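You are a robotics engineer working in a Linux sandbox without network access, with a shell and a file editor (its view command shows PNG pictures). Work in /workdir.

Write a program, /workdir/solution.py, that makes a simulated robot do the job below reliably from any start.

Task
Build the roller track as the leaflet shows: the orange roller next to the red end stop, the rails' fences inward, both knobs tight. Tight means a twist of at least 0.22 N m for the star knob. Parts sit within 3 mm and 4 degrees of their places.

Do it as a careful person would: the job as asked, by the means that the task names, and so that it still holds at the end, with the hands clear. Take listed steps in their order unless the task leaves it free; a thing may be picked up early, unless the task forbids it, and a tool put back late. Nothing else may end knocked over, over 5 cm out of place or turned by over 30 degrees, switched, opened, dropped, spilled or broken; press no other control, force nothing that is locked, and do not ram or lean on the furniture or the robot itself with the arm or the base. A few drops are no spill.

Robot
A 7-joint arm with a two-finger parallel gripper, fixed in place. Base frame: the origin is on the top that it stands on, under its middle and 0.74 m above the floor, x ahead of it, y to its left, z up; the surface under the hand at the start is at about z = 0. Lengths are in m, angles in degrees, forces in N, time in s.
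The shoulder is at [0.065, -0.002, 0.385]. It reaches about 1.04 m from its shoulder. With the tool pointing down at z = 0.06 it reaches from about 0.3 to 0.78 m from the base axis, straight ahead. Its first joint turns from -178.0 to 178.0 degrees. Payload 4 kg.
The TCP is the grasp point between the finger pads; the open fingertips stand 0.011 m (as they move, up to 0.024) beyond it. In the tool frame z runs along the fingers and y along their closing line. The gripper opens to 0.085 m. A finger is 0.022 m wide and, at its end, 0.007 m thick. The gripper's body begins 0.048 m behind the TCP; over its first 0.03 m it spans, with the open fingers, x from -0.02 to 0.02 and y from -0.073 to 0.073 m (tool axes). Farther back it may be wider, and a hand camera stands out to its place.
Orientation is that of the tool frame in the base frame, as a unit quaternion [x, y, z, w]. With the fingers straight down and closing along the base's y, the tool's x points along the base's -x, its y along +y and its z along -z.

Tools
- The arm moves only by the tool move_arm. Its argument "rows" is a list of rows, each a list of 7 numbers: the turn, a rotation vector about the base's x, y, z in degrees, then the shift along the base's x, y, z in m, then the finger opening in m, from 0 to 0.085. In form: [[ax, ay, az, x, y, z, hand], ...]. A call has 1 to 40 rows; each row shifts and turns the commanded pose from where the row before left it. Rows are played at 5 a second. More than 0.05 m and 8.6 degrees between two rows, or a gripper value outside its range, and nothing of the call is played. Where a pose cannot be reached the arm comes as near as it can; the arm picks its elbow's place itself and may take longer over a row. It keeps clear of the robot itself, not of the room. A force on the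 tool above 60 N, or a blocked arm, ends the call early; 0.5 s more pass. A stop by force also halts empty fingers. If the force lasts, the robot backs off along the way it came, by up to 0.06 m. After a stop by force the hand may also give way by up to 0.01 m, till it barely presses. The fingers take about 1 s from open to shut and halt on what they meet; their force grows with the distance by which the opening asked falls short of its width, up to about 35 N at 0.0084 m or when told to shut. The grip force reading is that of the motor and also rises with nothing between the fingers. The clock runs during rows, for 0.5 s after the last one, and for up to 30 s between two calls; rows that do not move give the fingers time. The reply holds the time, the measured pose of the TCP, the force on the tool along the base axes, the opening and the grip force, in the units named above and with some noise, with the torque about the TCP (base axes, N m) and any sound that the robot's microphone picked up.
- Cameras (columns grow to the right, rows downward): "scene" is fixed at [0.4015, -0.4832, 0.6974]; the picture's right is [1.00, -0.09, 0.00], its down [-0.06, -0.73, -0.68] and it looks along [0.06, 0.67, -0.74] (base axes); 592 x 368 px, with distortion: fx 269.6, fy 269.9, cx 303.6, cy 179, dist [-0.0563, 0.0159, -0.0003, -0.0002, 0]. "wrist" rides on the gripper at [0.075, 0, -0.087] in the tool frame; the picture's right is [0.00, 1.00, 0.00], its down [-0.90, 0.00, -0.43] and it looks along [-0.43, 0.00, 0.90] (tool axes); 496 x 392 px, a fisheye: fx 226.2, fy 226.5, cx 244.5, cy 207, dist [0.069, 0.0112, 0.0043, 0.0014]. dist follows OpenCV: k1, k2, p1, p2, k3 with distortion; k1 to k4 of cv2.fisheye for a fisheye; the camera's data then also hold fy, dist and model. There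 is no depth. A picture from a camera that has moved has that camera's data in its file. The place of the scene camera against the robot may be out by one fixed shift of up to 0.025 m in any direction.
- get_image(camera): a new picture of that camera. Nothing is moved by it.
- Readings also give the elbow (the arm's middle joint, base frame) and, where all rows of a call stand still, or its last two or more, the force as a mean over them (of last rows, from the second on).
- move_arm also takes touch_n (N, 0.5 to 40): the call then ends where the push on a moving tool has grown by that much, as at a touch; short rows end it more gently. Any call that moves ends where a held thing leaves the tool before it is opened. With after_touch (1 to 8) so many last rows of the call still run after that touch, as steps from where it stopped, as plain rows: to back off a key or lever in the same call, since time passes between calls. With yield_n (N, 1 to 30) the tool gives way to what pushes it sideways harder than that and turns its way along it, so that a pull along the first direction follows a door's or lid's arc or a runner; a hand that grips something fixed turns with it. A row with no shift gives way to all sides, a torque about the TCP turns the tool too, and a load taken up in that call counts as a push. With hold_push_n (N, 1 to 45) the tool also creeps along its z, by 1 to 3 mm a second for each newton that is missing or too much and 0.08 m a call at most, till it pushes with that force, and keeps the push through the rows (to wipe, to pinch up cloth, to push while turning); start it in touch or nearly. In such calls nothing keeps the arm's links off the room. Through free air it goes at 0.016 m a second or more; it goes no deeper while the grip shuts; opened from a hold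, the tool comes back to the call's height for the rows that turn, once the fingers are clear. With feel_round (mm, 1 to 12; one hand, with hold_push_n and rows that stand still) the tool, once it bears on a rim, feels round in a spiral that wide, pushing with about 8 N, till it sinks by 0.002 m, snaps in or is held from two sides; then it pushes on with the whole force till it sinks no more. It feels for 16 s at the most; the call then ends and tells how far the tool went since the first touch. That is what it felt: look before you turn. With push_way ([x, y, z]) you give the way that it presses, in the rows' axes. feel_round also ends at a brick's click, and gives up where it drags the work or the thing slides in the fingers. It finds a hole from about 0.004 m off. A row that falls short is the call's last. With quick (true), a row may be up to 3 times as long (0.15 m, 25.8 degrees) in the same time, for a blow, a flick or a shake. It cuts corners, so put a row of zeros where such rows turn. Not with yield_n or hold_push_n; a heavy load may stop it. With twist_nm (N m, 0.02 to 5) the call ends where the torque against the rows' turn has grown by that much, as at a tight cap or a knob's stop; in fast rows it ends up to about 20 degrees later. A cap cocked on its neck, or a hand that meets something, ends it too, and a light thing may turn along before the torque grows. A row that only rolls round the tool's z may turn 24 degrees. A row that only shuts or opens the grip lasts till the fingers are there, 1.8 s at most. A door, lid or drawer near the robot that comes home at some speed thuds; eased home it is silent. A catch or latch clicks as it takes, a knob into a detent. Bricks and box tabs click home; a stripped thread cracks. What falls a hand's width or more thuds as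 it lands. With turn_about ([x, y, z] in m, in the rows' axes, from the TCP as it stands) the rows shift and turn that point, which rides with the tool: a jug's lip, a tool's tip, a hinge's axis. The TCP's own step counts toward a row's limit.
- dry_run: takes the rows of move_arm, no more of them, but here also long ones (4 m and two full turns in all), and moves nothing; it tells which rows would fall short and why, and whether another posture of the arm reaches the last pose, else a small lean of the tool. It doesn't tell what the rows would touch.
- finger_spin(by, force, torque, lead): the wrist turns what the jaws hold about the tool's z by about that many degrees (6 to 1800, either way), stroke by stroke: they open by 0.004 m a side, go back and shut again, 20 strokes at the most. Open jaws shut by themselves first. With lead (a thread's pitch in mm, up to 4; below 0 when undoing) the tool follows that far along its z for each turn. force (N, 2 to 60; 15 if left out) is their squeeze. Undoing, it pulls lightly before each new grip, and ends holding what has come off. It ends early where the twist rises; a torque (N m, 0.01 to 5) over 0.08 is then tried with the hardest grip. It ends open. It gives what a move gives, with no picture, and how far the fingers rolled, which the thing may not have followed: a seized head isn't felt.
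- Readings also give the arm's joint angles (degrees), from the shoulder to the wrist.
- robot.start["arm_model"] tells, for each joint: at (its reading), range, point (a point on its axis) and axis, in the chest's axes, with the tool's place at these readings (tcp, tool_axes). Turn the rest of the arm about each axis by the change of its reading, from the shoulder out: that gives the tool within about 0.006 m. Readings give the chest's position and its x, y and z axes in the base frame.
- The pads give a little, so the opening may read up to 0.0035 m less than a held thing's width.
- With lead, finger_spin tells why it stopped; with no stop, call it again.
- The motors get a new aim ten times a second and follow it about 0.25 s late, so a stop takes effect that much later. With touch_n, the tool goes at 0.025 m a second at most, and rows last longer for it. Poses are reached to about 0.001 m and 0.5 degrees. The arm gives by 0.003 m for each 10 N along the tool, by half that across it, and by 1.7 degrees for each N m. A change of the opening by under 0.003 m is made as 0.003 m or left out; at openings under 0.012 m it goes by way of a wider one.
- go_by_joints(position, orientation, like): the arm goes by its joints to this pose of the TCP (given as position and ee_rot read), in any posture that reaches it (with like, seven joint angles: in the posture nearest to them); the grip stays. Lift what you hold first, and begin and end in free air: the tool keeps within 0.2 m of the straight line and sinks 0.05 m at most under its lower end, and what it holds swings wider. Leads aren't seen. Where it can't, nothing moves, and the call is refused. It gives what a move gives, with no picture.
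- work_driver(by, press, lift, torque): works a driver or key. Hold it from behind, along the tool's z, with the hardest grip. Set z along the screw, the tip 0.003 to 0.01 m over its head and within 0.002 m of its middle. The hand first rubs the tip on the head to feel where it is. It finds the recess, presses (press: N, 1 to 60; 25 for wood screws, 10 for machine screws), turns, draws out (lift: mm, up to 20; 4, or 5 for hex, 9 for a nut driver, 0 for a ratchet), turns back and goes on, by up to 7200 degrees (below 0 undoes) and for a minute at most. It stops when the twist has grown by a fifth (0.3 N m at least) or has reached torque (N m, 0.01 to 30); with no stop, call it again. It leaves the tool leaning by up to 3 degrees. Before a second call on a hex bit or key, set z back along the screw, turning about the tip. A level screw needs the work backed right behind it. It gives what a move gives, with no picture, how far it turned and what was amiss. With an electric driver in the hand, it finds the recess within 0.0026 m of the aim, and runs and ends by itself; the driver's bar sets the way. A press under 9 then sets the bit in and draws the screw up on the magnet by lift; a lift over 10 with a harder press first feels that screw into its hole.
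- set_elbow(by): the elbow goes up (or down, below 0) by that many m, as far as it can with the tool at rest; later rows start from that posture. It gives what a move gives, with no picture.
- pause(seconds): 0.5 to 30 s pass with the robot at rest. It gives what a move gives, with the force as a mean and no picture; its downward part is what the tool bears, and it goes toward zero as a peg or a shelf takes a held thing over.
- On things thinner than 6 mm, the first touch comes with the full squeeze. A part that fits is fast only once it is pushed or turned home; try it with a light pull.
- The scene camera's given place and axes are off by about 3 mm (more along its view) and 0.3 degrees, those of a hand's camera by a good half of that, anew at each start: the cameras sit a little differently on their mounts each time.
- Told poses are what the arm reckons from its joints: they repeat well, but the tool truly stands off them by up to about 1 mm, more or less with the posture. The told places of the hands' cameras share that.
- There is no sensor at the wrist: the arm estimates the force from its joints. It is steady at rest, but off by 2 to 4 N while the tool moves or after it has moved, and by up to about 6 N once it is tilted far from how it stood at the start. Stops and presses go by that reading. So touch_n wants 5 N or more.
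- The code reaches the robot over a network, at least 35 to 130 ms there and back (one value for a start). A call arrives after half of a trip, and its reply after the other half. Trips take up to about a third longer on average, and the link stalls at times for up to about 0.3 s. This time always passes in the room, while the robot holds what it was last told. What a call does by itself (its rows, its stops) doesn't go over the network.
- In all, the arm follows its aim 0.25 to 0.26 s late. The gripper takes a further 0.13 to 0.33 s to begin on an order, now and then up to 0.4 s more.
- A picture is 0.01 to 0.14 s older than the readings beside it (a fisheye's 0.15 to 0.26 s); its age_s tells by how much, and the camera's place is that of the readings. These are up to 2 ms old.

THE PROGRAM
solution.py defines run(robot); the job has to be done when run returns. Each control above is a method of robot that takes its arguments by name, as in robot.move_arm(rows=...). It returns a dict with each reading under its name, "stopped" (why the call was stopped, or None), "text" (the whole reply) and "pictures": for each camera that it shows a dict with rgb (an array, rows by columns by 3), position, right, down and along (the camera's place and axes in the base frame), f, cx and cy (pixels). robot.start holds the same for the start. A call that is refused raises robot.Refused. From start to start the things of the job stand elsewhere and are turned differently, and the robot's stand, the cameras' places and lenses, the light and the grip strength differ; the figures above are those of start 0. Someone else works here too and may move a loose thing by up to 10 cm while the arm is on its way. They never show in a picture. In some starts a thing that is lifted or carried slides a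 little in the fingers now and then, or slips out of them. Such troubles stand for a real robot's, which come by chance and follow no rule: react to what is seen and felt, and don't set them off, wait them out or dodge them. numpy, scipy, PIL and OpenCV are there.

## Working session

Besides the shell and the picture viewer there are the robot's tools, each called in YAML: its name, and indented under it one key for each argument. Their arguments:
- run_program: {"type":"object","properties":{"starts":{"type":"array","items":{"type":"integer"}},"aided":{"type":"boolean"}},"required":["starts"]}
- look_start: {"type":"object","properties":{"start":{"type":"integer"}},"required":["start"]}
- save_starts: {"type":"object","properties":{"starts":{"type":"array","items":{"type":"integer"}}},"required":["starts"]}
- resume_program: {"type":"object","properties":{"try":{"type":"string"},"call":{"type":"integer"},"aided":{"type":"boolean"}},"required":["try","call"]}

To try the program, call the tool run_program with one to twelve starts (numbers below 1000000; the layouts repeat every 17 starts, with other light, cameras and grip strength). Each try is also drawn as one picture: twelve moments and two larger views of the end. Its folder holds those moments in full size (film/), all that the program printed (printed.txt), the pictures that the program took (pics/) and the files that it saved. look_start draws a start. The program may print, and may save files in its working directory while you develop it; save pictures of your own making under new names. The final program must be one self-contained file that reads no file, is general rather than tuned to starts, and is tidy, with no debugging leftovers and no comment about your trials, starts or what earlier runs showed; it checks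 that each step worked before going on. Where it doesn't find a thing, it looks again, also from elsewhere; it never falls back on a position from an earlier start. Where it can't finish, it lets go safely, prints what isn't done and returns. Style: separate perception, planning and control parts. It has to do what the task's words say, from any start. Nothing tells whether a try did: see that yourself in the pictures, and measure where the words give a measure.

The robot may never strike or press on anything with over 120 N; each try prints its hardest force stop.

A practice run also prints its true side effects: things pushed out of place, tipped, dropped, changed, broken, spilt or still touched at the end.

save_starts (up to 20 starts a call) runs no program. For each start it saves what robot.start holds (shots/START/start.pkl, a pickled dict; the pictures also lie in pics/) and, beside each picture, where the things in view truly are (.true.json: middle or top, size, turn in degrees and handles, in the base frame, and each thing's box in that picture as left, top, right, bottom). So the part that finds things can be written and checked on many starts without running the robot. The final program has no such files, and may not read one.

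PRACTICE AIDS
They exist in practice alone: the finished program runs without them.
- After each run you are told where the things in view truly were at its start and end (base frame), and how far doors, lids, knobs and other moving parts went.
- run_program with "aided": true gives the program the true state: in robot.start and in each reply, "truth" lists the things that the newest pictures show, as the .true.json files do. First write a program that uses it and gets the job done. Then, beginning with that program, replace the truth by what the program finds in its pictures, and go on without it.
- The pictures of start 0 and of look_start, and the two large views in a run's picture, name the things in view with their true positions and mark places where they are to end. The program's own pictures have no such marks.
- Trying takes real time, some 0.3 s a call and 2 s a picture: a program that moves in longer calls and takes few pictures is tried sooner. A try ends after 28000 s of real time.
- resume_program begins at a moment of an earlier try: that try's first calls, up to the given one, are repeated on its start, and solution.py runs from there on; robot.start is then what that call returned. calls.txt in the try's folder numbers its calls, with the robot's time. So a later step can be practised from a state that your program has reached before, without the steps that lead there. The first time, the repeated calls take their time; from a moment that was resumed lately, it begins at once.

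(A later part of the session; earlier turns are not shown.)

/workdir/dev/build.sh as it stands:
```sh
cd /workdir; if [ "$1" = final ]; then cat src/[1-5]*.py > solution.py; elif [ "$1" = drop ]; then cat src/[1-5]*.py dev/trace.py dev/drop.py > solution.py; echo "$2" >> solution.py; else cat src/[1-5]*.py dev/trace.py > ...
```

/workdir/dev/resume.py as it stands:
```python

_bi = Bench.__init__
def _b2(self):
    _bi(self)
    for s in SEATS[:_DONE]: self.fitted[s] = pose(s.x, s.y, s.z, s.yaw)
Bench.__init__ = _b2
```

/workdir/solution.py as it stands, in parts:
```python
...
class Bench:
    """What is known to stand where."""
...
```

run_program:
  starts: [34,49,37,46]
  aided: true

```text
start 34: the program ran to its end; ended at 507 s after 262 calls; force stops 0; side effects: none; picture: runs/039_start34/film.png
truly, at the start (base frame, m): steel roller middle [0.33, 0.637, 0.019], turned -90.0 degrees; steel roller middle [0.33, 0.413, 0.019], turned -90.0 degrees; steel roller middle [0.33, 0.525, 0.019], turned -90.0 degrees; steel roller middle [0.33, 0.469, 0.019], turned -90.0 degrees; brake roller middle [0.33, 0.581, 0.019], turned -90.0 degrees; guide rail middle [0.282, -0.014, 0.013], turned -3.0 degrees; guide rail middle [0.39, -0.123, 0.013], turned 0.0 degrees; star knob middle [0.414, -0.284, 0.02], turned 42.0 degrees; star knob middle [0.331, -0.224, 0.02], turned -117.0 degrees; leaflet middle [0.636, 0.245, 0.133], turned -86.0 degrees; track frame middle [0.33, 0.2, 0.039], turned -90.0 degrees
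truly, at the end (base frame, m): steel roller middle [0.33, 0.207, 0.038], turned -90.0 degrees; steel roller middle [0.329, 0.319, 0.038], turned -90.0 degrees; steel roller middle [0.331, 0.151, 0.038], turned -90.0 degrees; steel roller middle [0.33, 0.263, 0.038], turned -90.0 degrees; brake roller middle [0.331, 0.096, 0.038], turned -90.0 degrees; guide rail middle [0.429, 0.2, 0.059], turned -90.0 degrees; guide rail middle [0.231, 0.2, 0.059], turned 90.0 degrees; star knob middle [0.227, 0.2, 0.076], turned 80.0 degrees; star knob middle [0.433, 0.2, 0.076], turned -61.0 degrees; track frame middle [0.33, 0.2, 0.039], turned -90.0 degrees; leaflet middle [0.636, 0.245, 0.133], turned -86.0 degrees
DROP rail 20 of 20
Setback: the rail slipped out of the fingers
The roller track is built.

start 49: the program ran to its end; ended at 469 s after 251 calls; force stops 0; side effects: none; picture: runs/039_start49/film.png
truly, at the start (base frame, m): steel roller middle [0.613, 0.146, 0.019], turned -135.0 degrees; steel roller middle [0.455, -0.012, 0.019], turned -135.0 degrees; steel roller middle [0.534, 0.067, 0.019], turned -135.0 degrees; steel roller middle [0.494, 0.028, 0.019], turned -135.0 degrees; brake roller middle [0.573, 0.107, 0.019], turned -135.0 degrees; guide rail middle [0.13, -0.305, 0.013], turned -43.0 degrees; guide rail middle [0.031, -0.32, 0.013], turned -55.0 degrees; star knob middle [-0.104, -0.353, 0.02], turned 168.0 degrees; star knob middle [0.095, -0.617, 0.02], turned -117.0 degrees; leaflet middle [0.453, -0.462, 0.133], turned -134.0 degrees; track frame middle [0.304, -0.163, 0.039], turned -135.0 degrees
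truly, at the end (base frame, m): steel roller middle [0.31, -0.157, 0.038], turned -135.0 degrees; steel roller middle [0.389, -0.078, 0.038], turned -135.0 degrees; steel roller middle [0.271, -0.196, 0.038], turned -135.0 degrees; steel roller middle [0.35, -0.117, 0.038], turned -135.0 degrees; brake roller middle [0.232, -0.236, 0.038], turned -135.0 degrees; guide rail middle [0.374, -0.232, 0.059], turned -135.0 degrees; guide rail middle [0.235, -0.092, 0.059], turned 45.0 degrees; star knob middle [0.377, -0.235, 0.076], turned -127.0 degrees; star knob middle [0.231, -0.089, 0.076], turned -117.0 degrees; track frame middle [0.304, -0.162, 0.039], turned -135.0 degrees; leaflet middle [0.453, -0.462, 0.133], turned -134.0 degrees
DROP rail 13 of 21
Setback: the rail slipped out of the fingers
The roller track is built.

start 37: the program ran to its end; ended at 475 s after 275 calls; force stops 0; side effects: none; picture: runs/039_start37/film.png
truly, at the start (base frame, m): steel roller middle [0.33, 0.637, 0.019], turned -90.0 degrees; steel roller middle [0.33, 0.413, 0.019], turned -90.0 degrees; steel roller middle [0.33, 0.525, 0.019], turned -90.0 degrees; steel roller middle [0.33, 0.469, 0.019], turned -90.0 degrees; brake roller middle [0.33, 0.581, 0.019], turned -90.0 degrees; guide rail middle [0.374, 0.005, 0.013], turned 3.0 degrees; guide rail middle [0.281, -0.093, 0.013], turned -8.0 degrees; star knob middle [0.145, -0.219, 0.02], turned -29.0 degrees; star knob middle [0.328, -0.179, 0.02], turned -169.0 degrees; track frame middle [0.33, 0.2, 0.039], turned -90.0 degrees; leaflet middle [0.623, 0.285, 0.133], turned -87.0 degrees
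truly, at the end (base frame, m): steel roller middle [0.33, 0.208, 0.038], turned -90.0 degrees; steel roller middle [0.331, 0.32, 0.038], turned -90.0 degrees; steel roller middle [0.33, 0.152, 0.038], turned -90.0 degrees; steel roller middle [0.33, 0.264, 0.038], turned -90.0 degrees; brake roller middle [0.329, 0.097, 0.038], turned -90.0 degrees; guide rail middle [0.231, 0.201, 0.059], turned 90.0 degrees; guide rail middle [0.429, 0.2, 0.059], turned -90.0 degrees; star knob middle [0.227, 0.2, 0.076], turned 80.0 degrees; star knob middle [0.433, 0.2, 0.076], turned -122.0 degrees; track frame middle [0.33, 0.2, 0.039], turned -90.0 degrees; leaflet middle [0.623, 0.285, 0.133], turned -87.0 degrees
DROP rail 7 of 13
Setback: the rail slipped out of the fingers
DROP knob 6 of 18
Setback: the knob slipped out of the fingers
The roller track is built.

start 46: the program ran to its end; ended at 911 s after 456 calls; force stops 0; side effects: none; picture: runs/039_start46/film.png
truly, at the start (base frame, m): steel roller middle [0.28, 0.587, 0.019], turned -90.0 degrees; steel roller middle [0.28, 0.363, 0.019], turned -90.0 degrees; steel roller middle [0.28, 0.475, 0.019], turned -90.0 degrees; steel roller middle [0.28, 0.419, 0.019], turned -90.0 degrees; brake roller middle [0.28, 0.531, 0.019], turned -90.0 degrees; guide rail middle [0.23, -0.099, 0.013], turned 1.0 degrees; guide rail middle [0.27, -0.165, 0.013], turned 3.0 degrees; star knob middle [0.229, -0.311, 0.02], turned 85.0 degrees; star knob middle [0.434, -0.236, 0.02], turned 19.0 degrees; track frame middle [0.28, 0.15, 0.039], turned -90.0 degrees
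truly, at the end (base frame, m): steel roller middle [0.28, 0.157, 0.038], turned -90.0 degrees; steel roller middle [0.28, 0.269, 0.038], turned -90.0 degrees; steel roller middle [0.28, 0.102, 0.038], turned -90.0 degrees; steel roller middle [0.28, 0.215, 0.038], turned -90.0 degrees; brake roller middle [0.281, 0.047, 0.038], turned -90.0 degrees; guide rail middle [0.181, 0.151, 0.059], turned 90.0 degrees; guide rail middle [0.379, 0.151, 0.059], turned -90.0 degrees; star knob middle [0.177, 0.15, 0.076], turned 22.0 degrees; star knob middle [0.383, 0.15, 0.076], turned 55.0 degrees; track frame middle [0.28, 0.15, 0.039], turned -90.0 degrees; leaflet middle [0.566, 0.209, 0.133], turned -73.0 degrees
DROP rail 14 of 20
Setback: the rail slipped out of the fingers
Setback: the knob slipped out of the fingers
DROP knob 17 of 32
Setback: the knob slipped out of the fingers
The roller track is built.
```

```bash
cd /workdir; sed -n 247,253p runs/038_start34/trace.txt | cut -c1-150; sed -n 231,237p runs/038_start49/trace.txt | cut -c1-150; sed -n 246,275p runs/038_start37/trace.txt | cut -c1-150; tail -3 runs/038_start34/calls.txt; grep -c . runs/038_start34/calls.txt; tail -3 runs/038_start34/trace.txt | cut -c1-100
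```

```text
#237 478.0 put.aim._tr 14  [0.3758, -0.0255, 0.1554] y-3.8 p-0.5 r0.0 F [-0.6, -1.3, -0.3] T [0.28, -0.13, -0.06] g 0.0444 0.0 J [9, 28, 18, 130, -23,
#238 479.6 put.aim._tr 1  [0.3758, -0.0255, 0.1553] y-3.8 p-0.5 r0.0 F [-0.6, -1.3, -0.3] T [0.29, -0.13, -0.07] g 0.0 18.3 J [9, 28, 18, 130, -23, 23
PRINT Setback: the knob slipped out of the fingers
#239 480.7 let_go.set_opening 1  [0.3758, -0.0255, 0.1553] y-3.8 p-0.5 r0.0 F [-0.6, -1.3, -0.4] T [0.28, -0.12, -0.06] g 0.0139 0.0 J [9, 28, 18, 130
#240 481.4 _bu.let_go 1  [0.376, -0.026, 0.2005] y-3.8 p-0.6 r0.0 F [-0.8, -0.5, -0.8] T [0.2, -0.07, 0.01] g 0.0139 0.1 J [14, 21, 24, 128, -17, 32, 
#241 486.4 _tr.travel.follow 22  [0.2202, 0.3436, 0.3199] y64.9 p-15.0 r0.0 F [1.0, -0.1, 1.2] T [0.05, 0.2, 0.2] g 0.0853 0.2 J [58, 6, -7, 119, 1, 3
#242 487.4 _ad.survey.shoot.rest 0  [0.2206, 0.3434, 0.32] y64.8 p-15.0 r0.0 F [0.9, -0.1, 1.2] T [0.05, 0.2, 0.2] g 0.0853 0.1 J [58, 6, -7, 119, 1, 
#216 365.7 put.aim._tr 11  [0.201, -0.5232, 0.1595] y-45.7 p12.4 r0.4 F [0.8, -0.3, -1.4] T [0.14, 0.29, -0.01] g 0.0451 0.0 J [-92, 62, -45, 68, 43, 
#217 367.3 put.aim._tr 1  [0.201, -0.5232, 0.1593] y-45.8 p12.4 r0.4 F [0.7, -0.3, -1.3] T [0.13, 0.29, 0.0] g 0.0 29.4 J [-92, 62, -45, 68, 43, 78, 0
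PRINT Setback: the knob slipped out of the fingers
#218 368.6 let_go.set_opening 1  [0.201, -0.5232, 0.1593] y-45.8 p12.4 r0.4 F [0.6, -0.2, -1.3] T [0.13, 0.27, 0.0] g 0.0141 0.0 J [-92, 62, -45, 68, 
#219 369.4 _bu.let_go 1  [0.2008, -0.5234, 0.1997] y-45.8 p12.1 r0.4 F [0.6, -1.5, -0.4] T [0.28, 0.4, -0.08] g 0.0141 0.1 J [-92, 58, -46, 66, 41, 82
#220 373.0 _tr.travel.follow 15  [0.1254, -0.3738, 0.3193] y-80.3 p-15.0 r-0.3 F [0.9, 0.5, -0.1] T [-0.28, 0.13, -0.01] g 0.0851 0.1 J [-131, 13, -60
#221 374.1 _ad.survey.shoot.rest 0  [0.1256, -0.374, 0.3192] y-80.1 p-15.0 r-0.3 F [1.0, 0.6, 0.0] T [-0.29, 0.14, -0.02] g 0.0851 0.0 J [-131, 13, -6
    fit127 v58 inspect.locate_frame frame s0.73 w0.68 moved [ 0.05  0.34  0.2  -0.05  0.04 -0.1 ] at [331.  200.6   0.2] -90.3
    fit128 v58 check_seated.inspect rail s0.86 w0.60 moved [-0.42 -0.04  1.26  0.31  0.61  0.05] at [433.2 201.1  49.9] -90.5
PRINT Setback: the left rail is not to be seen in its seat
#230 401.0 _bu.let_go 1  [0.4103, 0.1939, 0.1999] y-90.3 p2.8 r0.5 F [0.1, 0.4, -2.9] T [0.02, -0.08, 0.05] g 0.0847 0.1 J [16, 29, -15, 113, 8, 36, -
#231 409.3 _tr.travel.follow 38  [0.1265, 0.3735, 0.3197] y79.9 p-15.0 r-0.1 F [0.9, 0.4, -0.2] T [-0.03, 0.1, 0.11] g 0.0847 0.2 J [25, 15, -64, 118,
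#232 410.4 _ad.survey.shoot.rest 0  [0.1268, 0.3736, 0.3197] y79.9 p-15.0 r-0.1 F [0.9, 0.3, -0.1] T [-0.03, 0.08, 0.11] g 0.0847 0.1 J [25, 15, -64, 
#234 413.5 _tr.travel.follow 12  [0.3515, 0.2444, 0.3202] y40.5 p-14.7 r-0.0 F [0.2, 0.4, -2.2] T [-0.04, 0.02, 0.08] g 0.0847 0.2 J [-6, 11, -53, 118
#235 414.6 _ad.survey.shoot.rest 0  [0.3512, 0.2446, 0.3201] y40.4 p-14.7 r-0.0 F [0.2, 0.3, -2.3] T [-0.02, 0.01, 0.07] g 0.0847 0.1 J [-6, 11, -53, 
#237 417.8 _tr.travel.follow 12  [0.4394, 0.0002, 0.3195] y-0.3 p-15.3 r0.4 F [0.2, 2.3, -0.5] T [-0.22, 0.09, 0.09] g 0.0847 0.2 J [-34, 8, -37, 119,
#238 418.9 _ad.survey.shoot.rest 0  [0.4393, 0.0005, 0.3195] y-0.2 p-15.3 r0.3 F [0.2, 2.3, -0.6] T [-0.24, 0.07, 0.1] g 0.0847 0.1 J [-34, 8, -37, 11
#240 422.0 _tr.travel.follow 12  [0.3512, -0.2443, 0.3194] y-40.0 p-15.0 r-0.3 F [0.4, 0.8, -1.0] T [0.11, 0.21, 0.22] g 0.0847 0.1 J [-55, 7, -16, 11
#241 423.2 _ad.survey.shoot.rest 0  [0.3515, -0.2439, 0.3194] y-39.9 p-15.1 r-0.4 F [0.4, 0.8, -1.0] T [0.1, 0.21, 0.21] g 0.0847 0.0 J [-55, 7, -16, 
#243 426.5 _tr.travel.follow 13  [0.1259, -0.3733, 0.3201] y-79.7 p-15.2 r-0.1 F [1.9, 0.2, -1.8] T [0.03, 0.3, 0.03] g 0.0847 0.0 J [-80, 6, 0, 120, 
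#244 427.6 _ad.survey.shoot.rest 0  [0.1263, -0.3733, 0.32] y-79.7 p-15.2 r-0.2 F [2.0, 0.2, -1.8] T [0.03, 0.31, 0.03] g 0.0847 0.1 J [-80, 6, 0, 120
    stock 6.2s [('leaflet', 0.528, 0.28, -0.0, 3), ('rack', 0.331, 0.413, 0.019, 0), ('rack', 0.331, 0.47, 0.018, 0), ('rack', 0.331, 0.637, 0.018, 0)
#246 454.6 _tr.travel.follow 31  [0.372, 0.1657, 0.2034] y28.3 p-12.9 r-0.1 F [0.9, 0.0, -1.1] T [0.16, 0.12, 0.21] g 0.0847 0.0 J [3, 22, -30, 132, 3
#247 455.7 hunt.look_round.look.shoot.rest 0  [0.372, 0.1659, 0.2035] y28.3 p-12.9 r-0.2 F [0.6, -0.9, -1.9] T [0.3, 0.04, 0.21] g 0.0847 0.1 J [4, 22
#249 458.2 _tr.travel.follow 9  [0.4347, 0.1223, 0.2] y28.3 p-0.3 r25.2 F [-0.3, 1.7, 0.0] T [-0.2, -0.09, 0.23] g 0.0847 0.1 J [-33, 50, -56, 105, 20
#250 459.4 hunt.look_round.look.shoot.rest 0  [0.4345, 0.1224, 0.2001] y28.3 p-0.3 r25.2 F [-0.2, 1.9, 0.3] T [-0.23, -0.11, 0.23] g 0.0847 0.1 J [-33
#252 462.1 _tr.travel.follow 9  [0.464, 0.2162, 0.2123] y27.8 p25.1 r0.1 F [-1.2, -1.1, -0.3] T [0.21, -0.04, 0.16] g 0.0847 0.1 J [9, 56, -38, 70, 25
#253 463.2 hunt.look_round.look.shoot.rest 0  [0.4641, 0.2159, 0.2124] y27.8 p25.1 r0.1 F [-1.2, -1.1, -0.2] T [0.22, -0.04, 0.15] g 0.0847 0.0 J [9, 
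#255 465.7 _tr.travel.follow 9  [0.3699, 0.2418, 0.1999] y28.3 p0.2 r-25.2 F [0.3, -0.1, 0.2] T [0.15, 0.06, 0.29] g 0.0847 0.1 J [34, 39, -30, 106, 4
#256 466.8 hunt.look_round.look.shoot.rest 0  [0.37, 0.2419, 0.2] y28.2 p0.1 r-25.1 F [0.3, 0.0, 0.2] T [0.14, 0.06, 0.3] g 0.0847 0.1 J [34, 39, -30,
    HUNT1 rail [429. 197.  55.] 4 views 26s s0.80 w0.65 [429. 202.  58.] tilt 2 z [-0.04  0.    1.  ] x [-0.01 -1.    0.  ] OK
#258 498.2 _tr.travel.follow 15  [0.4075, 0.1814, 0.1793] y89.6 p-0.3 r-2.2 F [-0.2, 0.2, -0.1] T [-0.02, -0.01, 0.13] g 0.0223 0.0 J [-8, 42, -54, 11
#259 499.3 approach.look.shoot.rest 0  [0.4074, 0.1814, 0.1794] y89.6 p-0.3 r-2.2 F [0.0, 0.0, -0.2] T [0.06, 0.02, 0.1] g 0.0223 0.1 J [-8, 42, -54, 
    fit160 v68 ranked.settle rail s0.86 w0.64 moved [ 0.21 -0.32 -0.18 -0.01  0.01  0.15] at [433.3 201.3  45.4] -90.4
#261 500.6 take.follow 2  [0.4095, 0.1814, 0.1138] y89.7 p0.2 r-1.8 F [-0.1, -1.3, -1.5] T [0.25, 0.02, 0.13] g 0.0223 0.1 J [-2, 49, -44, 117, 60, 39
#262 501.7 take.look.shoot.rest 0  [0.4098, 0.1811, 0.1143] y89.5 p0.1 r-1.9 F [0.5, -0.7, -2.3] T [0.16, 0.1, 0.09] g 0.0223 0.1 J [-2, 48, -44, 117,
    fit161 v69 ranked.settle rail s0.91 w0.51 moved [ 0.63  0.36 -0.35 -0.03 -0.02 -0.01] at [433.7 200.7  45. ] -90.4
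309 629.3 s move_arm
310 631.0 s move_arm
311 631.7 s move_arm
311
#311 631.7 let_go 1  [0.2289, 0.2008, 0.1997] y20.1 p0.5 r0.2 F [-1.1, -1.1, 0.8] T [0.19, -0.18, -0
PRINT Not done: left knob not fitted
real time 1075.6295421123505 cpu 212.339031712
```

```bash
cd /workdir; cat > dev/mkresume.sh <<'E'
cd /workdir
(cat src/[1-5]*.py dev/trace.py dev/resume.py; echo "_DONE = $1"; echo "Job.TRIES = 4"; cat <<F
_b3i = Bench.__init__
def _b3(self):
    _b3i(self); self.vacated = [np.array(v) for v in $2]
Bench.__init__ = _b3
F
echo "$3") > solution.py; python3 -m py_compile solution.py
E
sh dev/mkresume.sh 7 "[(0.393,-0.118),(0.286,-0.009),(0.333,-0.225)]" "Job.tighten = lambda self, seat: self.bench.tight.add(seat)"
```

```text
(no output)
```

resume_program:
  try: "038_start34"
  call: 240

```text
start 34: the program ran to its end; ended at 806 s after 153 calls; force stops 0; side effects: none; picture: runs/040_start34/film.png
truly, at the start (base frame, m): steel roller middle [0.33, 0.637, 0.019], turned -90.0 degrees; steel roller middle [0.33, 0.413, 0.019], turned -90.0 degrees; steel roller middle [0.33, 0.525, 0.019], turned -90.0 degrees; steel roller middle [0.33, 0.469, 0.019], turned -90.0 degrees; brake roller middle [0.33, 0.581, 0.019], turned -90.0 degrees; guide rail middle [0.282, -0.014, 0.013], turned -3.0 degrees; guide rail middle [0.39, -0.123, 0.013], turned 0.0 degrees; star knob middle [0.414, -0.284, 0.02], turned 42.0 degrees; star knob middle [0.331, -0.224, 0.02], turned -117.0 degrees; leaflet middle [0.636, 0.245, 0.133], turned -86.0 degrees; track frame middle [0.33, 0.2, 0.039], turned -90.0 degrees
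truly, at the end (base frame, m): steel roller middle [0.331, 0.208, 0.038], turned -90.0 degrees; steel roller middle [0.33, 0.32, 0.038], turned -90.0 degrees; steel roller middle [0.33, 0.151, 0.038], turned -90.0 degrees; steel roller middle [0.33, 0.265, 0.038], turned -90.0 degrees; brake roller middle [0.33, 0.097, 0.038], turned -90.0 degrees; guide rail middle [0.429, 0.201, 0.059], turned -90.0 degrees; guide rail middle [0.231, 0.201, 0.059], turned 90.0 degrees; star knob middle [0.227, 0.2, 0.076], turned 81.0 degrees; star knob middle [0.433, 0.2, 0.076], turned 178.0 degrees; track frame middle [0.33, 0.2, 0.039], turned -90.0 degrees; leaflet middle [0.636, 0.245, 0.133], turned -86.0 degrees
The roller track is built.
```

```bash
cd /workdir; cat src/2_perception.py
```

```text
# ======================================================================================
# Perception: pictures, fitting a model's edges to them, and searching the bench
# ======================================================================================

WOOD = np.array([0.86, 0.78, 0.66])

# Three cues, each a mix of red, green and blue: lightness, warmth and redness. Bare wood has neither of the last two.
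LIGHT, WARM, RED = range(3)
CUE_MIX = np.array([[0.3, 0.5, 0.2], [0.5, 0.5, -1.24], [1.0, -1.1, 0.0]])

# The materials by rank, each with its rough colour and the cue that tells it from those further down. Paint is given
# as pale as it looks under a sheen.
MATERIALS = {
    "unknown": ((0.15, 0.15, 0.15), LIGHT),
    "yellow": ((0.88, 0.80, 0.52), WARM),
    "red": ((0.62, 0.17, 0.15), RED),
    "orange": ((0.90, 0.62, 0.42), WARM),
    "black": ((0.17, 0.17, 0.17), LIGHT),
    "dark": ((0.32, 0.32, 0.32), LIGHT),
    "steel": ((0.58, 0.57, 0.56), LIGHT),
    "hole": ((0.45, 0.40, 0.34), LIGHT),
    "bright": ((0.85, 0.85, 0.85), WARM),
    "wood": (WOOD, LIGHT),
}
RANK = {name: rank for rank, name in enumerate(MATERIALS)}
MATERIAL_CUE = np.array([cue for _, cue in MATERIALS.values()])
MATERIAL_LEVELS = np.array([colour for colour, _ in MATERIALS.values()]) @ CUE_MIX.T

Fit = namedtuple("Fit", "body support weakest", defaults=(0.0, 0.0))
Mount = namedtuple("Mount", "told error")  # the camera's told pose in the tool frame, and how far off that it truly is


def cast(bodies, eye, rays):
    """The depth and the material that each ray meets first; wood where it meets no body."""
    depth, material = np.full(len(rays), np.inf), np.full(len(rays), RANK["wood"])
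    for body in bodies:
        to_middle = body.middle - eye
        near = np.flatnonzero(to_middle @ to_middle - (rays @ to_middle) ** 2 < body.bounds.half @ body.bounds.half)
        for solid in body.solids if len(near) else ():
            place = body.pose @ solid.place
            enter, by_top = solid.hit(transform(inverse(place), eye), rays[near] @ place[:3, :3])
            nearer = enter < depth[near]
            depth[near[nearer]] = enter[nearer]
            material[near[nearer]] = np.where(by_top[nearer], RANK[solid.material], RANK[solid.side])
    return depth, material


def camera_pose(picture):
    """The camera's pose as it is told: x to the picture's right, y down it, z along the view."""
    result = pose(*picture["position"])
    result[:3, :3] = Rotation.from_matrix([picture["right"], picture["down"], picture["along"]]).as_matrix().T
    return result


class View:
    """A picture of the hand's fisheye camera, with its colours balanced on the bench's wood."""

    FIELD = 1.12  # radians from the axis, up to which the picture is used

    def __init__(self, picture, opening, mount):
        told = camera_pose(picture)
        self.tool, self.opening = told @ inverse(mount.told), opening
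        self.eye, self.axes = told[:3, 3] + self.tool[:3, :3] @ mount.error, told[:3, :3].T
        self.focal = np.array([picture["f"], picture.get("fy", picture["f"])])
        self.centre = np.array([picture["cx"], picture["cy"]])
        self.lens = np.r_[np.asarray(picture["dist"])[3::-1], 1.0]
        self.size = np.array(picture["rgb"].shape[1::-1])
        self.hand = make_hand(round(opening, 3)).at(self.tool)
        self.colours = self.balance(picture["rgb"].astype(float)).astype(np.float32)
        self.cues = (self.colours @ CUE_MIX.T).astype(np.float32)

    @staticmethod
    def balance(rgb):
        pixels = rgb[::3, ::3].reshape(-1, 3)
        saturation = 1 - pixels[:, 2] / (pixels[:, 0] + 1)
        woody = pixels[(saturation > 0.1) & (saturation < 0.42) & (pixels[:, 1] > 90) & (pixels[:, 0] >= pixels[:, 1])]
        return rgb * (WOOD / np.median(woody, axis=0) if len(woody) > 200 else 1 / 255)

    def project(self, points):
        """The pixels of points in the base frame, and whether each is inside the picture."""
        local = (points - self.eye) @ self.axes.T
        angle = np.arctan2(np.hypot(local[..., 0], local[..., 1]), local[..., 2])
        bent = angle * np.polyval(self.lens, angle ** 2)
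        pixels = self.centre + self.focal * unit(local[..., :2]) * bent[..., None]
        return pixels, (angle < self.FIELD) & ((pixels > 3) & (pixels < self.size - 4)).all(axis=-1)

    def rays(self, pixels):
        flat = (pixels - self.centre) / self.focal
        angle = bent = np.linalg.norm(flat, axis=-1, keepdims=True)
        for _ in range(12):
            angle = bent / np.polyval(self.lens, angle ** 2)
        return np.concatenate([unit(flat) * np.sin(angle), np.cos(angle)], axis=-1) @ self.axes

    def sample(self, image, pixels):
        x, y = pixels[..., 0].astype(np.float32), pixels[..., 1].astype(np.float32)
        return cv2.remap(image, x, y, cv2.INTER_LINEAR, borderMode=cv2.BORDER_REPLICATE)


class Probes:
    """Short lines across a body's visible edges in one view, and how much the picture steps along each."""

    STEP = 0.5

    def __init__(self, view, body, others, reach):
        local, directions = body.edges(view.eye)
        points, directions = transform(body.pose, local), directions @ body.pose[:3, :3].T
        pixels, inside = view.project(points)
        along = view.project(points + 1e-4 * directions)[0] - pixels
        across = unit(along[:, ::-1] * [1, -1])
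        distance = np.linalg.norm(points - view.eye, axis=1)
        inside &= np.linalg.norm(along, axis=1) > 0.25e-4 * view.focal[0] / distance

        bodies = [body] + list(others) + ([] if body.kind == "fingers" else [view.hand])
        flanks = [pixels + side * across for side in (0.9, -0.9, 3.5, -3.5)]
        depth, material = (found.reshape(4, -1) for found in cast(bodies, view.eye, view.rays(np.vstack(flanks))))
        cue = MATERIAL_CUE[material[:2].min(axis=0)]
        contrast = MATERIAL_LEVELS[material[0], cue] - MATERIAL_LEVELS[material[1], cue]
        exposed = cast(bodies, view.eye, unit(points - view.eye))[0] > distance - 0.0006
        keep = inside & exposed & (np.abs(contrast) > 0.1) & (material != RANK["unknown"]).all(axis=0)

        self.index, self.local, self.pixels, self.across = np.flatnonzero(keep), local[keep], pixels[keep], across[keep]
        self.shifts = np.arange(-reach, reach + 0.1, self.STEP)
        self.steps = self.read(view, cue[keep], contrast[keep])
        self.levers = np.stack([((view.project(transform(nudged(body.pose, step), self.local))[0] - self.pixels)
                                 * self.across).sum(axis=1) / step.sum()
                                for step in np.diag([1e-5] * 3 + [1e-3] * 3)], axis=1)

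    def read(self, view, cue, contrast):
        """The step in each probe's cue over two pixels, as a share of the contrast that is expected there."""
        if not len(cue):
            return np.zeros((0, len(self.shifts)))
        shifts = np.arange(self.shifts[0] - 1, self.shifts[-1] + 1.1, self.STEP)
        line = self.pixels[:, None] + shifts[:, None] * self.across[:, None]
        beside = 0.8 * self.across[:, None, ::-1] * [1, -1]
        cues = sum(view.sample(view.cues, line + side * beside) for side in (-1, 0, 1)) / 3
        levels = cues[np.arange(len(cue)), :, cue]
        return (levels[:, 4:] - levels[:, :-4]) / contrast[:, None]

    def peaks(self):
        """How far along each probe its edge lies, and whether there is one."""
        steps = self.steps
        crest = (steps[:, 1:-1] >= steps[:, :-2]) & (steps[:, 1:-1] > steps[:, 2:])
        merit = crest * steps[:, 1:-1] * (1 - 0.6 * (self.shifts[1:-1] / self.shifts[-1]) ** 2)
        best, rows = merit.argmax(axis=1) + 1, np.arange(len(steps))
        before, top, after = (steps[rows, best + i] for i in (-1, 0, 1))
        between = 0.5 * (before - after) / np.minimum(before - 2 * top + after, -1e-6)
        return self.shifts[best] + self.STEP * np.clip(between, -0.5, 0.5), crest[rows, best - 1] & (top > 0.18)


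def coarse_step(probes, slack):
    """Tries steps on a grid over the three freest ways to move, and returns the one that lays most edges right."""
    levers, steps = np.vstack([p.levers for p in probes]), np.vstack([p.steps for p in probes])
    some = slice(None, None, 1 + len(levers) // 300)
    levers, steps = levers[some], np.pad(np.clip(steps[some], 0, 0.5), ((0, 0), (1, 1)))
    steps = ndimage.maximum_filter1d(steps, 3, axis=1)
    reach = probes[0].shifts[-1]
    pixels_per_unit = np.percentile(np.abs(levers), 90, axis=0) + 1e-9
    spans = np.minimum(2.5 * slack * pixels_per_unit, reach)
    free = np.argsort(-spans)[:3]
    ranges = [np.linspace(-span, span, 2 * int(span / 1.2) + 1) / scale if way in free and span > 1.2 else [0.0]
              for way, (span, scale) in enumerate(zip(spans, pixels_per_unit))]
    trials = np.stack(np.meshgrid(*ranges), axis=-1).reshape(-1, 6)
    columns = np.clip(np.rint((trials @ levers.T + reach) / Probes.STEP) + 1, 0, steps.shape[1] - 1).astype(int)
    merit = steps[np.arange(len(levers)), columns].mean(axis=1) - 0.002 * ((trials / slack) ** 2).sum(axis=1)
    return trials[merit.argmax()]


def fit(body, views, others, slack, reach=10):
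    """Moves the body, within about slack of its pose, till its edges lie on those in the views.

    slack holds three shifts and three turns in the body's axes; reach is how many pixels off it may be.
    The result's support is the share of the edges in sight that were found. Its weakest is the least such share among
    the edges that pin the body along one of its axes.
    """
    slack, guess = np.asarray(slack, float), body.pose
    for stage, stage_reach in enumerate((reach, 3.0, 2.0, 2.0)):
        probes = [Probes(view, body, others, stage_reach) for view in views]
        levers = np.vstack([p.levers for p in probes])
        if len(levers) < 12:
            return Fit(body)
        if stage == 0:
            body = body.at(nudged(body.pose, coarse_step(probes, slack)))
            continue
        misses, found = (np.concatenate(column) for column in zip(*[p.peaks() for p in probes]))
        step, drift = np.zeros(6), offset(guess, body.pose)
        for _ in range(6):
            weights = found / (1 + ((misses - levers @ step) / (0.25 * stage_reach)) ** 2)
            normal = (levers.T * weights) @ levers + np.diag(slack ** -2.0)
            step = np.linalg.solve(normal, (levers.T * weights) @ misses - drift / slack ** 2)
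        body = body.at(nudged(body.pose, step))
    right, pinning = found & (np.abs(misses - levers @ step) < 0.8), levers[:, :3] ** 2
    return Fit(body, right.mean(), np.min(right @ pinning / pinning.sum(axis=0)))


def ranked(fits):
    return sorted(fits, key=lambda result: -result.support)


def best_of(fits):
    return ranked(fits)[0]


def calibrate(shots):
    """Finds the hand camera's mount from (picture, told tool pose) pairs that show the open fingers."""
    mounts = [inverse(tool) @ camera_pose(picture) for picture, tool in shots]
    told = nudged(mounts[0], np.mean([offset(mounts[0], mount) for mount in mounts], axis=0))
    errors = []
    for picture, _ in shots:
        view = View(picture, WIDE_OPEN, Mount(told, np.zeros(3)))
        found = fit(make_fingers(WIDE_OPEN).at(view.tool), [view], [], [0.002] * 3 + [0.01] * 3, reach=12)
        if found.support > 0.75:
            errors.append(offset(found.body.pose, view.tool)[:3])
    return Mount(told, np.median(errors, axis=0) if errors else np.zeros(3))


def ramp(values, start, end):
    return np.clip((values - start) / (end - start), 0, 1)


def tones(view):
    """For each pixel, how well (0 to 255) it passes for each of the tones that the patterns are made of."""
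    red, green, blue = np.moveaxis(cv2.GaussianBlur(view.colours, (0, 0), 0.6) + 0.02, -1, 0)
    light = view.cues[..., LIGHT]
    grey, greyish = ramp(red / blue, 1.19, 1.10), ramp(red / blue, 1.26, 1.16)
    chroma, hue = 1 - blue / red, (red - green) / np.maximum(red - blue, 0.01)  # a white sheen leaves the hue as it is
    yellow = ramp(chroma, 0.24, 0.31) * ramp(hue, 0.37, 0.31)
    orange = ramp(chroma, 0.30, 0.38) * ramp(hue, 0.30, 0.37) * ramp(hue, 0.72, 0.64)
    crimson = ramp(chroma, 0.20, 0.30) * ramp(hue, 0.56, 0.66)
    plain = 1 - np.maximum.reduce([yellow, orange, crimson])
    dark = ramp(light, 0.58, 0.45) * plain
    bare, slate = (1 - grey) * plain * (1 - dark), grey * ramp(light, 0.70, 0.58)
    maps = {"dark": dark, "pale": 1 - dark, "metal": grey * ramp(light, 0.35, 0.55), "yellow": yellow, "orange": orange,
            "red": cv2.dilate(crimson, np.ones((3, 3))), "bare": bare, "covered": np.maximum(1 - bare, greyish),
            "dull": plain, "trim": np.maximum(dark, yellow), "slate": slate, "not slate": 1 - slate,
            "grey": grey,
            "paper": greyish * ramp(light, 0.55, 0.7), "ground": np.maximum(bare, ramp(light, 0.62, 0.42))}
    return {tone: np.rint(255 * share).astype(np.uint8) for tone, share in maps.items()}


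def spots(xs, ys):
    return np.array(list(itertools.product(xs, ys)))


def ring(radius, count):
    angles = np.linspace(0, 2 * np.pi, count, endpoint=False)
    return radius * np.stack([np.cos(angles), np.sin(angles)], axis=1)


# How each thing looks from above: groups of points, each with its tone and its height. The search starts from every
# place that has the first group's tone. Then come the turn after which the look repeats, and the least score.
Pattern = namedtuple("Pattern", "groups period least")


def roller_pattern(tone):
    return Pattern([(tone, 0.025, spots([-0.05, 0.0, 0.05], [0.0])),
                    ("bare", 0.02, spots([-0.092, 0.092], [-0.013, 0.013])),
                    (tone, 0.025, spots(spread(0.075, 0.015), [-0.005, 0.005])),
                    ("ground", 0.02, spots(spread(0.075, 0.025), [-0.021, 0.021]))], 180, 0.45)


PATTERNS = {
    "frame": Pattern([("red", 0.05, spots([0.148], spread(0.075, 0.03))),
                      ("trim", BEAM_TOP, spots(spread(0.14, 0.03), [-0.085, 0.085])),
                      ("pale", BEAM_TOP, spots(spread(0.14, 0.03), [-0.102, 0.102])),
                      ("pale", BEAM_TOP, spots([-0.162, 0.162], [-0.087, 0.087]))], 360, 0.25),
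    "leaflet": Pattern([("covered", 0.007, spots([0.006], [-0.2, 0.0, 0.2])),
                        ("bare", 0.007, spots([-0.007], [-0.19, -0.1, 0.0, 0.1, 0.19])),
                        ("bare", 0.007, spots([0.002], [-0.226, 0.226])),
                        ("bare", 0.007, spots([0.02, 0.04, 0.06], [-0.25])),
                        ("bare", 0.007, spots([0.02, 0.04, 0.06], [0.25])),
                        ("covered", 0.007, spots([0.006, 0.02], spread(0.2, 0.04))),
                        ("paper", 0.007, spots([0.01], spread(0.2, 0.04)))], 360, 0.15),
    "steel roller": roller_pattern("metal"),
    "orange roller": roller_pattern("orange"),
    "rail": Pattern([("yellow", 0.008, spots([-0.125, 0.0, 0.125], [0.0])),
                     ("yellow", 0.008, spots(spread(0.135, 0.03), [-0.012, 0.012])),
< truncated lines 279-310 >
..., np.full(self.shape, np.inf)
            pixels = np.zeros((*self.shape, 2), np.float32)
            for index, view in enumerate(self.views):
                extent = view.eye[:2] + [[-1.5], [1.5]] * view.eye[2:]
                low, high = np.clip((extent - self.corner) / self.CELL, 0, self.shape).astype(int)
                patch = tuple(map(slice, low, high))
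                cells = np.moveaxis(np.mgrid[patch], 0, -1) * self.CELL + self.corner
                points = np.dstack([cells, np.full(high - low, height)])
                found, inside = view.project(points)
                distance = np.linalg.norm(points - view.eye, axis=-1)
                better = inside & (view.sample(self.hidden[index], found) == 0) & (distance < nearest[patch])
                source[patch][better], pixels[patch][better] = index, found[better]
                nearest[patch][better] = distance[better]
            self.levels[height] = source, pixels
        return self.levels[height]

    def layer(self, tone, height):
        """That tone's map at that height; nan where no view shows the place."""
        source, pixels = self.level(height)
        layer = np.full(self.shape, np.nan, np.float32)
        for index, view in enumerate(self.views):
            layer[source == index] = view.sample(self.tones[index][tone], pixels)[source == index] / 255
        layer[[0, -1]] = layer[:, [0, -1]] = np.nan
        return layer

    def in_the_open(self, cells, height, bodies):
        """Those of the cells that the bodies neither fill nor hide."""
        points = np.c_[cells * self.CELL + self.corner, np.full(len(cells), height)]
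        source, free = self.level(height)[0][tuple(cells.T)], np.ones(len(cells), bool)
        for index, view in enumerate(self.views):
            sight = points[source == index] - view.eye
            free[source == index] = cast(bodies, view.eye, unit(sight))[0] > np.linalg.norm(sight, axis=1) + 0.012
        return cells[free]

    def matches(self, pattern, count, others):
        """The poses on the bench at which the pattern fits best, the best first."""
        layers = [self.layer(tone, height) for tone, height, _ in pattern.groups]
        seeds = self.in_the_open(2 * np.argwhere(layers[0][::2, ::2] > 0.5), pattern.groups[0][1], others)
        anchor = pattern.groups[0][2].mean(axis=0)
        found = []
        for yaw in np.arange(0, pattern.period, 2.0):
            turn = pose(yaw=yaw)[:2, :2]
            cells, score = seeds, np.ones(len(seeds))
            for layer, (_, _, points) in zip(layers, pattern.groups):
                steps = np.rint((points - anchor) @ turn.T / self.CELL).astype(int)
                where = np.clip(cells[:, None] + steps, 0, self.shape - 1)
                score = score * np.nan_to_num(layer[where[..., 0], where[..., 1]], nan=0.7).mean(axis=1)
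                cells, score = cells[score > pattern.least], score[score > pattern.least]
            found.append(np.c_[cells * self.CELL + self.corner - turn @ anchor, np.full(len(cells), yaw), score])
        found, best = np.vstack(found), []
        while len(found) and len(best) < count:
            x, y, yaw, _ = found[found[:, 3].argmax()]
            best.append(pose(x, y, 0, yaw))
            found = found[np.hypot(found[:, 0] - x, found[:, 1] - y) > 0.025]
        return best


MODELS = {body.kind: body for body in (FRAME, LEAFLET, ORANGE_ROLLER, RAIL, KNOB, STEEL_ROLLER)}

# For each kind: the ways in which it may lie on a pose that its pattern gave; how unsure a rough pose of it is, how far
# it may have slid in the fingers, and how far it may have settled when let go; the least support that counts as seen
# in a search, and where the thing is known to be.
Looks = namedtuple("Looks", "lies rough slid settled least least_known")
ROLLER_LOOKS = Looks([pose(z=0.018)], [0.005, 0.005, 0.002, 0.01, 0.3, 3], [0.005, 0.0004, 0.003, 0.01, 3, 0.4],
                     [0.002, 0.002, 0.002, 0.01, 0.7, 1], 0.42, 0.42)
LOOKS = {
    "frame": Looks([pose()], [0.006, 0.006, 0.001, 0.1, 0.1, 2],
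                   None, [0.003, 0.003, 0.0007, 0.15, 0.15, 0.6], 0.5, 0.3),
    "leaflet": Looks([pose()], [0.005, 0.008, 0.001, 0.1, 0.1, 1.5], None, None, 0.45, None),
    "steel roller": ROLLER_LOOKS,
    "orange roller": ROLLER_LOOKS,
    "rail": Looks([pose(yaw=yaw) @ pose(y=0.004) for yaw in (0, 180)], [0.006, 0.006, 0.0007, 0.1, 0.1, 2],
                  [0.005, 0.0004, 0.003, 0.5, 3, 0.4], [0.002, 0.002, 0.002, 0.5, 0.7, 1], 0.65, 0.55),
    "knob": Looks([pose(yaw=yaw) for yaw in (0, 20, 40)], [0.004, 0.004, 0.0007, 0.1, 0.1, 8],
                  [0.002, 0.0004, 0.002, 0.5, 2, 1], [0.003, 0.003, 0.004, 0.1, 0.1, 8], 0.7, 0.5),
}
HELD_SUPPORT, SEATED_SUPPORT = 0.5, 0.4  # the same for a part in the fingers, and for one in its seat
PINNED_SUPPORT = 0.08  # a long part that is off lengthwise still has most of its edges right, but not its ends


def overlap(body, others):
    """Whether the body reaches into one of the others, or shares much of its surface with one of its kind."""
    points = transform(body.pose, body.shell(0.01))
    return (any(other.distance(points).min() < -0.004 for other in others)
            or any(np.mean(other.distance(points) < 0.002) > 0.3 for other in others if other.kind == body.kind))


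def share_in_sight(view, body, others):
    points = transform(body.pose, body.shell(0.04))[::3]
    sight = points - view.eye
    free = cast([view.hand] + list(others), view.eye, unit(sight))[0] > np.linalg.norm(sight, axis=1)
    return np.mean(view.project(points)[1] & free)


def clearest(views, body, others, count=2):
    """Those few of the views that show the body best."""
    def merit(view):
        return share_in_sight(view, body, others) ** 2 / np.linalg.norm(body.position - view.eye)

    return sorted(views, key=merit, reverse=True)[:count]


def refit(guesses, views, others, reach=10):
    """The best fit of a body that rests on something, from some rough guesses of its pose."""
    def settle(body):
        rack = [RACK.at(body.pose)] if "roller" in body.kind and body.position[2] < 0.025 else []
        return fit(body, views, list(others) + rack, LOOKS[body.kind].rough, reach)

    best = best_of(map(settle, guesses))
    return best_of([best, settle(best.body)]) if 0.25 < best.support < 0.85 else best


def fit_held(part, view, others):
    """Fits a part in the fingers. It is taken to have slid only where that lays clearly more of its edges right."""
    slack = np.array(LOOKS[part.kind].slid)
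    firm = fit(part, [view], others, np.minimum(slack, [0.001, 0.0004, 0.0006, 0.4, 0.3, 0.4]), reach=4)
    slid = fit(part, [view], others, slack, reach=16)
    if max(firm.support, slid.support) < HELD_SUPPORT + 0.15:
        pivoted = [part.at(turned(part.pose, view.tool[:3, 3], angle, view.tool[:3, 1])) for angle in (-14, -7, 7, 14)]
        slid = best_of([slid] + [fit(guess, [view], others, slack, reach=16) for guess in pivoted])
    return slid if slid.support > firm.support + 0.06 else firm


def grounded(body, eye):
    """The body, drawn along the sight line from eye as far as it takes not to be sunk into the bench."""
    sunk = max(0.0, body.bounds.half[2] - 0.002 - body.middle[2])
    sight = eye - body.position
    return body.at(shifted(body.pose, sunk * sight / sight[2]))


def search(mosaic, model, count, others):
    """Up to count things like the model that the mosaic's views show, apart from the other bodies."""
    kind, sure, doubtful = model.kind, [], []
    for place in mosaic.matches(PATTERNS[kind], count + 8, others):
        known, guesses = list(others) + sure, [model.at(place @ lie) for lie in LOOKS[kind].lies]
        if len(sure) < count and not overlap(guesses[0], known):
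            views = clearest(mosaic.views, guesses[0], known)
            best = refit(guesses, views, known)
            best = best._replace(body=grounded(best.body, views[0].eye))
            if best.support > 0.85 and not overlap(best.body, known):
                sure.append(best.body)
            elif best.support > LOOKS[kind].least:
                doubtful.append(best)
    for result in ranked(doubtful):
        if len(sure) < count and not overlap(result.body, list(others) + sure):
            sure.append(result.body)
    return sure


def along(half_length, radius):
    """Points on a tube round the x axis."""
    return np.array([[x, y, z] for x in np.linspace(-half_length, half_length, 15) for y, z in ring(radius, 4)])


# For a part that has fallen and lies anyhow: its tone, and the materials against which that tells nothing; points that
# lie within its outline however it has tumbled about them; those tumbles, how far from one of them it may be, and the
# least support that counts as seen.
Fallen = namedtuple("Fallen", "tone alike core tumbles slack least")
ROLLER_TUMBLES = [pose(x) for x in (-0.012, 0, 0.012)], [0.005, 0.005, 0.005, 0.01, 2, 2]
FALLEN = {
    "steel roller": Fallen("metal", ("steel", "bright"), along(0.075, 0.012), *ROLLER_TUMBLES, 0.42),
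    "orange roller": Fallen("orange", (), along(0.075, 0.012), *ROLLER_TUMBLES, 0.5),
    "rail": Fallen("yellow", ("yellow",), along(0.14, 0.011),
                   [pose(yaw=yaw, roll=roll) @ pose(y=0.007, z=-0.008)
                    for yaw in (0, 180) for roll in range(0, 360, 30)],
                   [0.005, 0.005, 0.005, 6, 1, 1], 0.68),
    "knob": Fallen("grey", ("dark", "black", "unknown"), Rotation.random(40, random_state=0).apply(0.015 * UP),
                   [pose(yaw=yaw, pitch=pitch) @ pose(z=-0.024, yaw=spin) for spin in (0, 30)
                    for pitch in (0, 45, 88, 135, 180) for yaw in range(0, 360, 30 if pitch % 180 else 360)],
                   [0.005, 0.005, 0.005, 6, 6, 6], 0.55),
}
FACES = {"rail": [pose(), pose(z=0.0225, roll=90)], "knob": [pose()]}  # the poses in which they lie flat on the bench
LENIENCY = 0.7  # the share of the least support that will do for a fallen part where nothing better is seen


class Evidence:
    """Where some views agree that there is something with a part's tone which the known bodies do not explain."""

    CELL = 0.005

    def __init__(self, views, kind, bodies):
        self.views, self.fallen = views, FALLEN[kind]
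        self.maps = [self.weigh(view, bodies) for view in views]

    def weigh(self, view, bodies):
        """For each pixel: how much it speaks for the part, how much against it, and how far it sees."""
        pixels = np.stack(np.meshgrid(*[np.arange(0.5, size, 2) for size in view.size]), axis=-1)
        rays, printed = view.rays(pixels.reshape(-1, 2)), [body for body in bodies if body.kind == "leaflet"]
        depth, material = cast(bodies + [view.hand], view.eye, rays)
        blind = np.isin(material, [RANK[name] for name in self.fallen.alike])
        blind |= np.isfinite(cast(printed, view.eye, rays)[0])
        pale = np.isin(material, [RANK["bright"], RANK["steel"]])
        blind, pale, nearness = (np.kron(ndimage.maximum_filter(each.reshape(pixels.shape[:2]), 3), np.ones((2, 2)))
                                 for each in (blind, pale, 1 / depth))
        shares = tones(view)
        shown = shares[self.fallen.tone] / 255 * np.where(pale * (self.fallen.tone == "grey"), shares["dark"] / 255, 1)
        return np.dstack([shown * (1 - blind), 1 - shown, 1 / np.maximum(nearness, 1 / 0.7)]).astype(np.float32)

    def votes(self, points):
        tally = np.zeros(points.shape[:-1] + (2,))
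        for view, weights in zip(self.views, self.maps):
            pixels, inside = view.project(points)
            found = view.sample(weights, pixels)
            exposed = np.linalg.norm(points - view.eye, axis=-1) < found[..., 2] + 0.01
            tally += found[..., :2] * (inside & exposed)[..., None]
        return tally[..., 0] / (tally[..., 0] + 2 * tally[..., 1] + 0.5)

    def home_in(self, point):
        """The pose about the point at which the part's core gets the most votes."""
        core, random = self.fallen.core, np.random.default_rng(0)
        trials = np.r_[point, 0, 0] + random.normal(size=(3000, 5)) * [core.max() / 2, core.max() / 2, 0.012, 180, 8]
        for scatter in np.geomspace(1, 0.15, 10):
            turns = Rotation.from_euler("ZY", trials[:, 3:], degrees=True).as_matrix()
            points = core @ turns.transpose(0, 2, 1) + trials[:, None, :3]
            best = trials[np.argsort(-(self.votes(points) * (points[..., 2] > -0.003)).mean(axis=1))[:20]]
            changes = random.normal(size=(500, 5)) * scatter * [0.01, 0.01, 0.008, 4, 4]
            trials = np.vstack([best, np.repeat(best, 25, axis=0) + changes])
        return pose(*best[0])

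    def suspects(self, count, hub, cleared):
        """Points about which the part may lie, the likeliest first: near the hub, and away from cleared points."""
        cells = np.moveaxis(np.mgrid[-0.15:0.68:self.CELL, -0.75:0.75:self.CELL], 0, -1)
        heights = np.arange(0.008, 0.1, 0.008)
        votes = np.array([self.votes(np.dstack([cells, np.full(cells.shape[:2], height)])) for height in heights])
        middle, inner, outer = (ndimage.uniform_filter(votes, (2, width, width)) for width in (5, 9, 15))
        merit = middle - (outer * 15 ** 2 - inner * 9 ** 2) / (15 ** 2 - 9 ** 2)
        merit *= np.maximum(1 - np.linalg.norm(cells - hub[:2], axis=-1), 0) * (np.linalg.norm(cells, axis=-1) < 0.8)
        merit *= STAND.distance(np.insert(cells, 2, 0.08, axis=-1).reshape(-1, 3)).reshape(merit.shape[1:]) > 0.02
        for _ in range(count):
            for point in cleared:
                merit[:, np.linalg.norm(cells - point[:2], axis=-1) < 0.03] = 0
            if merit.max() > 0.14:
                level, *cell = np.unravel_index(merit.argmax(), merit.shape)
                peak = np.r_[cells[tuple(cell)], heights[level]]
                place = self.home_in(peak)
                yield place[:3, 3]
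                cleared = [peak, *transform(place, self.fallen.core)]


def bedded(part):
    """The part, laid exactly flat if one of its faces is all but flat on the bench."""
    for face in FACES.get(part.kind, ()):
        base = part.pose @ inverse(face)
        if tilt(base) < 8 and base[2, 3] < 0.003:
            return part.at(pose(*base[:2, 3], 0, heading(base)) @ face)
    return part


def identify(model, point, views, others):
    """Fits a part, however it lies, to what views from all round show about that point."""
    fallen, place = FALLEN[model.kind], Evidence(views, model.kind, others).home_in(point)
    guesses = [model.at((levelled(place) if model is KNOB else place) @ tumble) for tumble in fallen.tumbles]
    for kept, reach in ((10, 8), (4, 6), (1, 4)):
        fits = ranked(fit(guess, views, others, fallen.slack, reach) for guess in guesses)
        guesses = [result.body for result in fits[:kept]]
    return Fit(None) if overlap(guesses[0], others) else fits[0]._replace(body=bedded(guesses[0]))
```

```bash
cd /workdir; grep -n "RIGHT\|HUNT\|PRINT" runs/040_start34/trace.txt | cut -c1-250; sh dev/build.sh final; awk 'length>120' solution.py | wc -l; python3 -m pyflakes solution.py 2>&1 | head
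```

```text
44:    HUNT0 knob [347. 431.  14.] 4 views 14s s0.09 w0.04 [316. 442.  21.] tilt 143 z [ 0.56 -0.22 -0.8 ] x [-0.49  0.68 -0.54] no 0.09
56:    HUNT1 knob [306. 418.  15.] 4 views 14s s0.09 w0.04 [339. 461.  32.] tilt 140 z [-0.61 -0.19 -0.77] x [ 0.69  0.36 -0.63] no 0.09
65:    HUNT2 knob [566.  13.  16.] 4 views 17s s0.74 w0.59 [565.  16.  15.] tilt 82 z [-0.94 -0.32  0.15] x [ 0.04 -0.51 -0.86] OK
66:    RIGHT 1s [565.  16.  15.] tilt 82 z [-0.94 -0.32  0.15] x [ 0.04 -0.51 -0.86]
87:    RIGHT 1s [565.  16.  15.] tilt 82 z [-0.94 -0.32  0.15] x [ 0.04 -0.51 -0.86]
88:    RIGHT 1s [565.  16.  15.] tilt 82 z [-0.94 -0.32  0.15] x [ 0.04 -0.51 -0.86] take [ -9.93   0.31   0.03  28.91 -36.65   0.28] put [-39.49   0.59   0.05   0.    45.    -0.  ] w 0.0374 15 -> [ 333. -225.   19.] tilt 0 z [ 0. -0.  1.] x [-0.99  
147:PRINT The roller track is built.
1994 solution.py
0
python3.13: No module named pyflakes
```

```bash
cd /workdir; mkdir -p old/src_041 && cp src/*.py old/src_041/ && cp solution.py old/final_041.py; grep -n "open(\|pickle\|_T\[" solution.py | grep -v in_the_open; python3 -c "import solution"; md5sum solution.py
```

```text
2f1162bcc8502c9d824ae0b5b70d08cb  solution.py
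```

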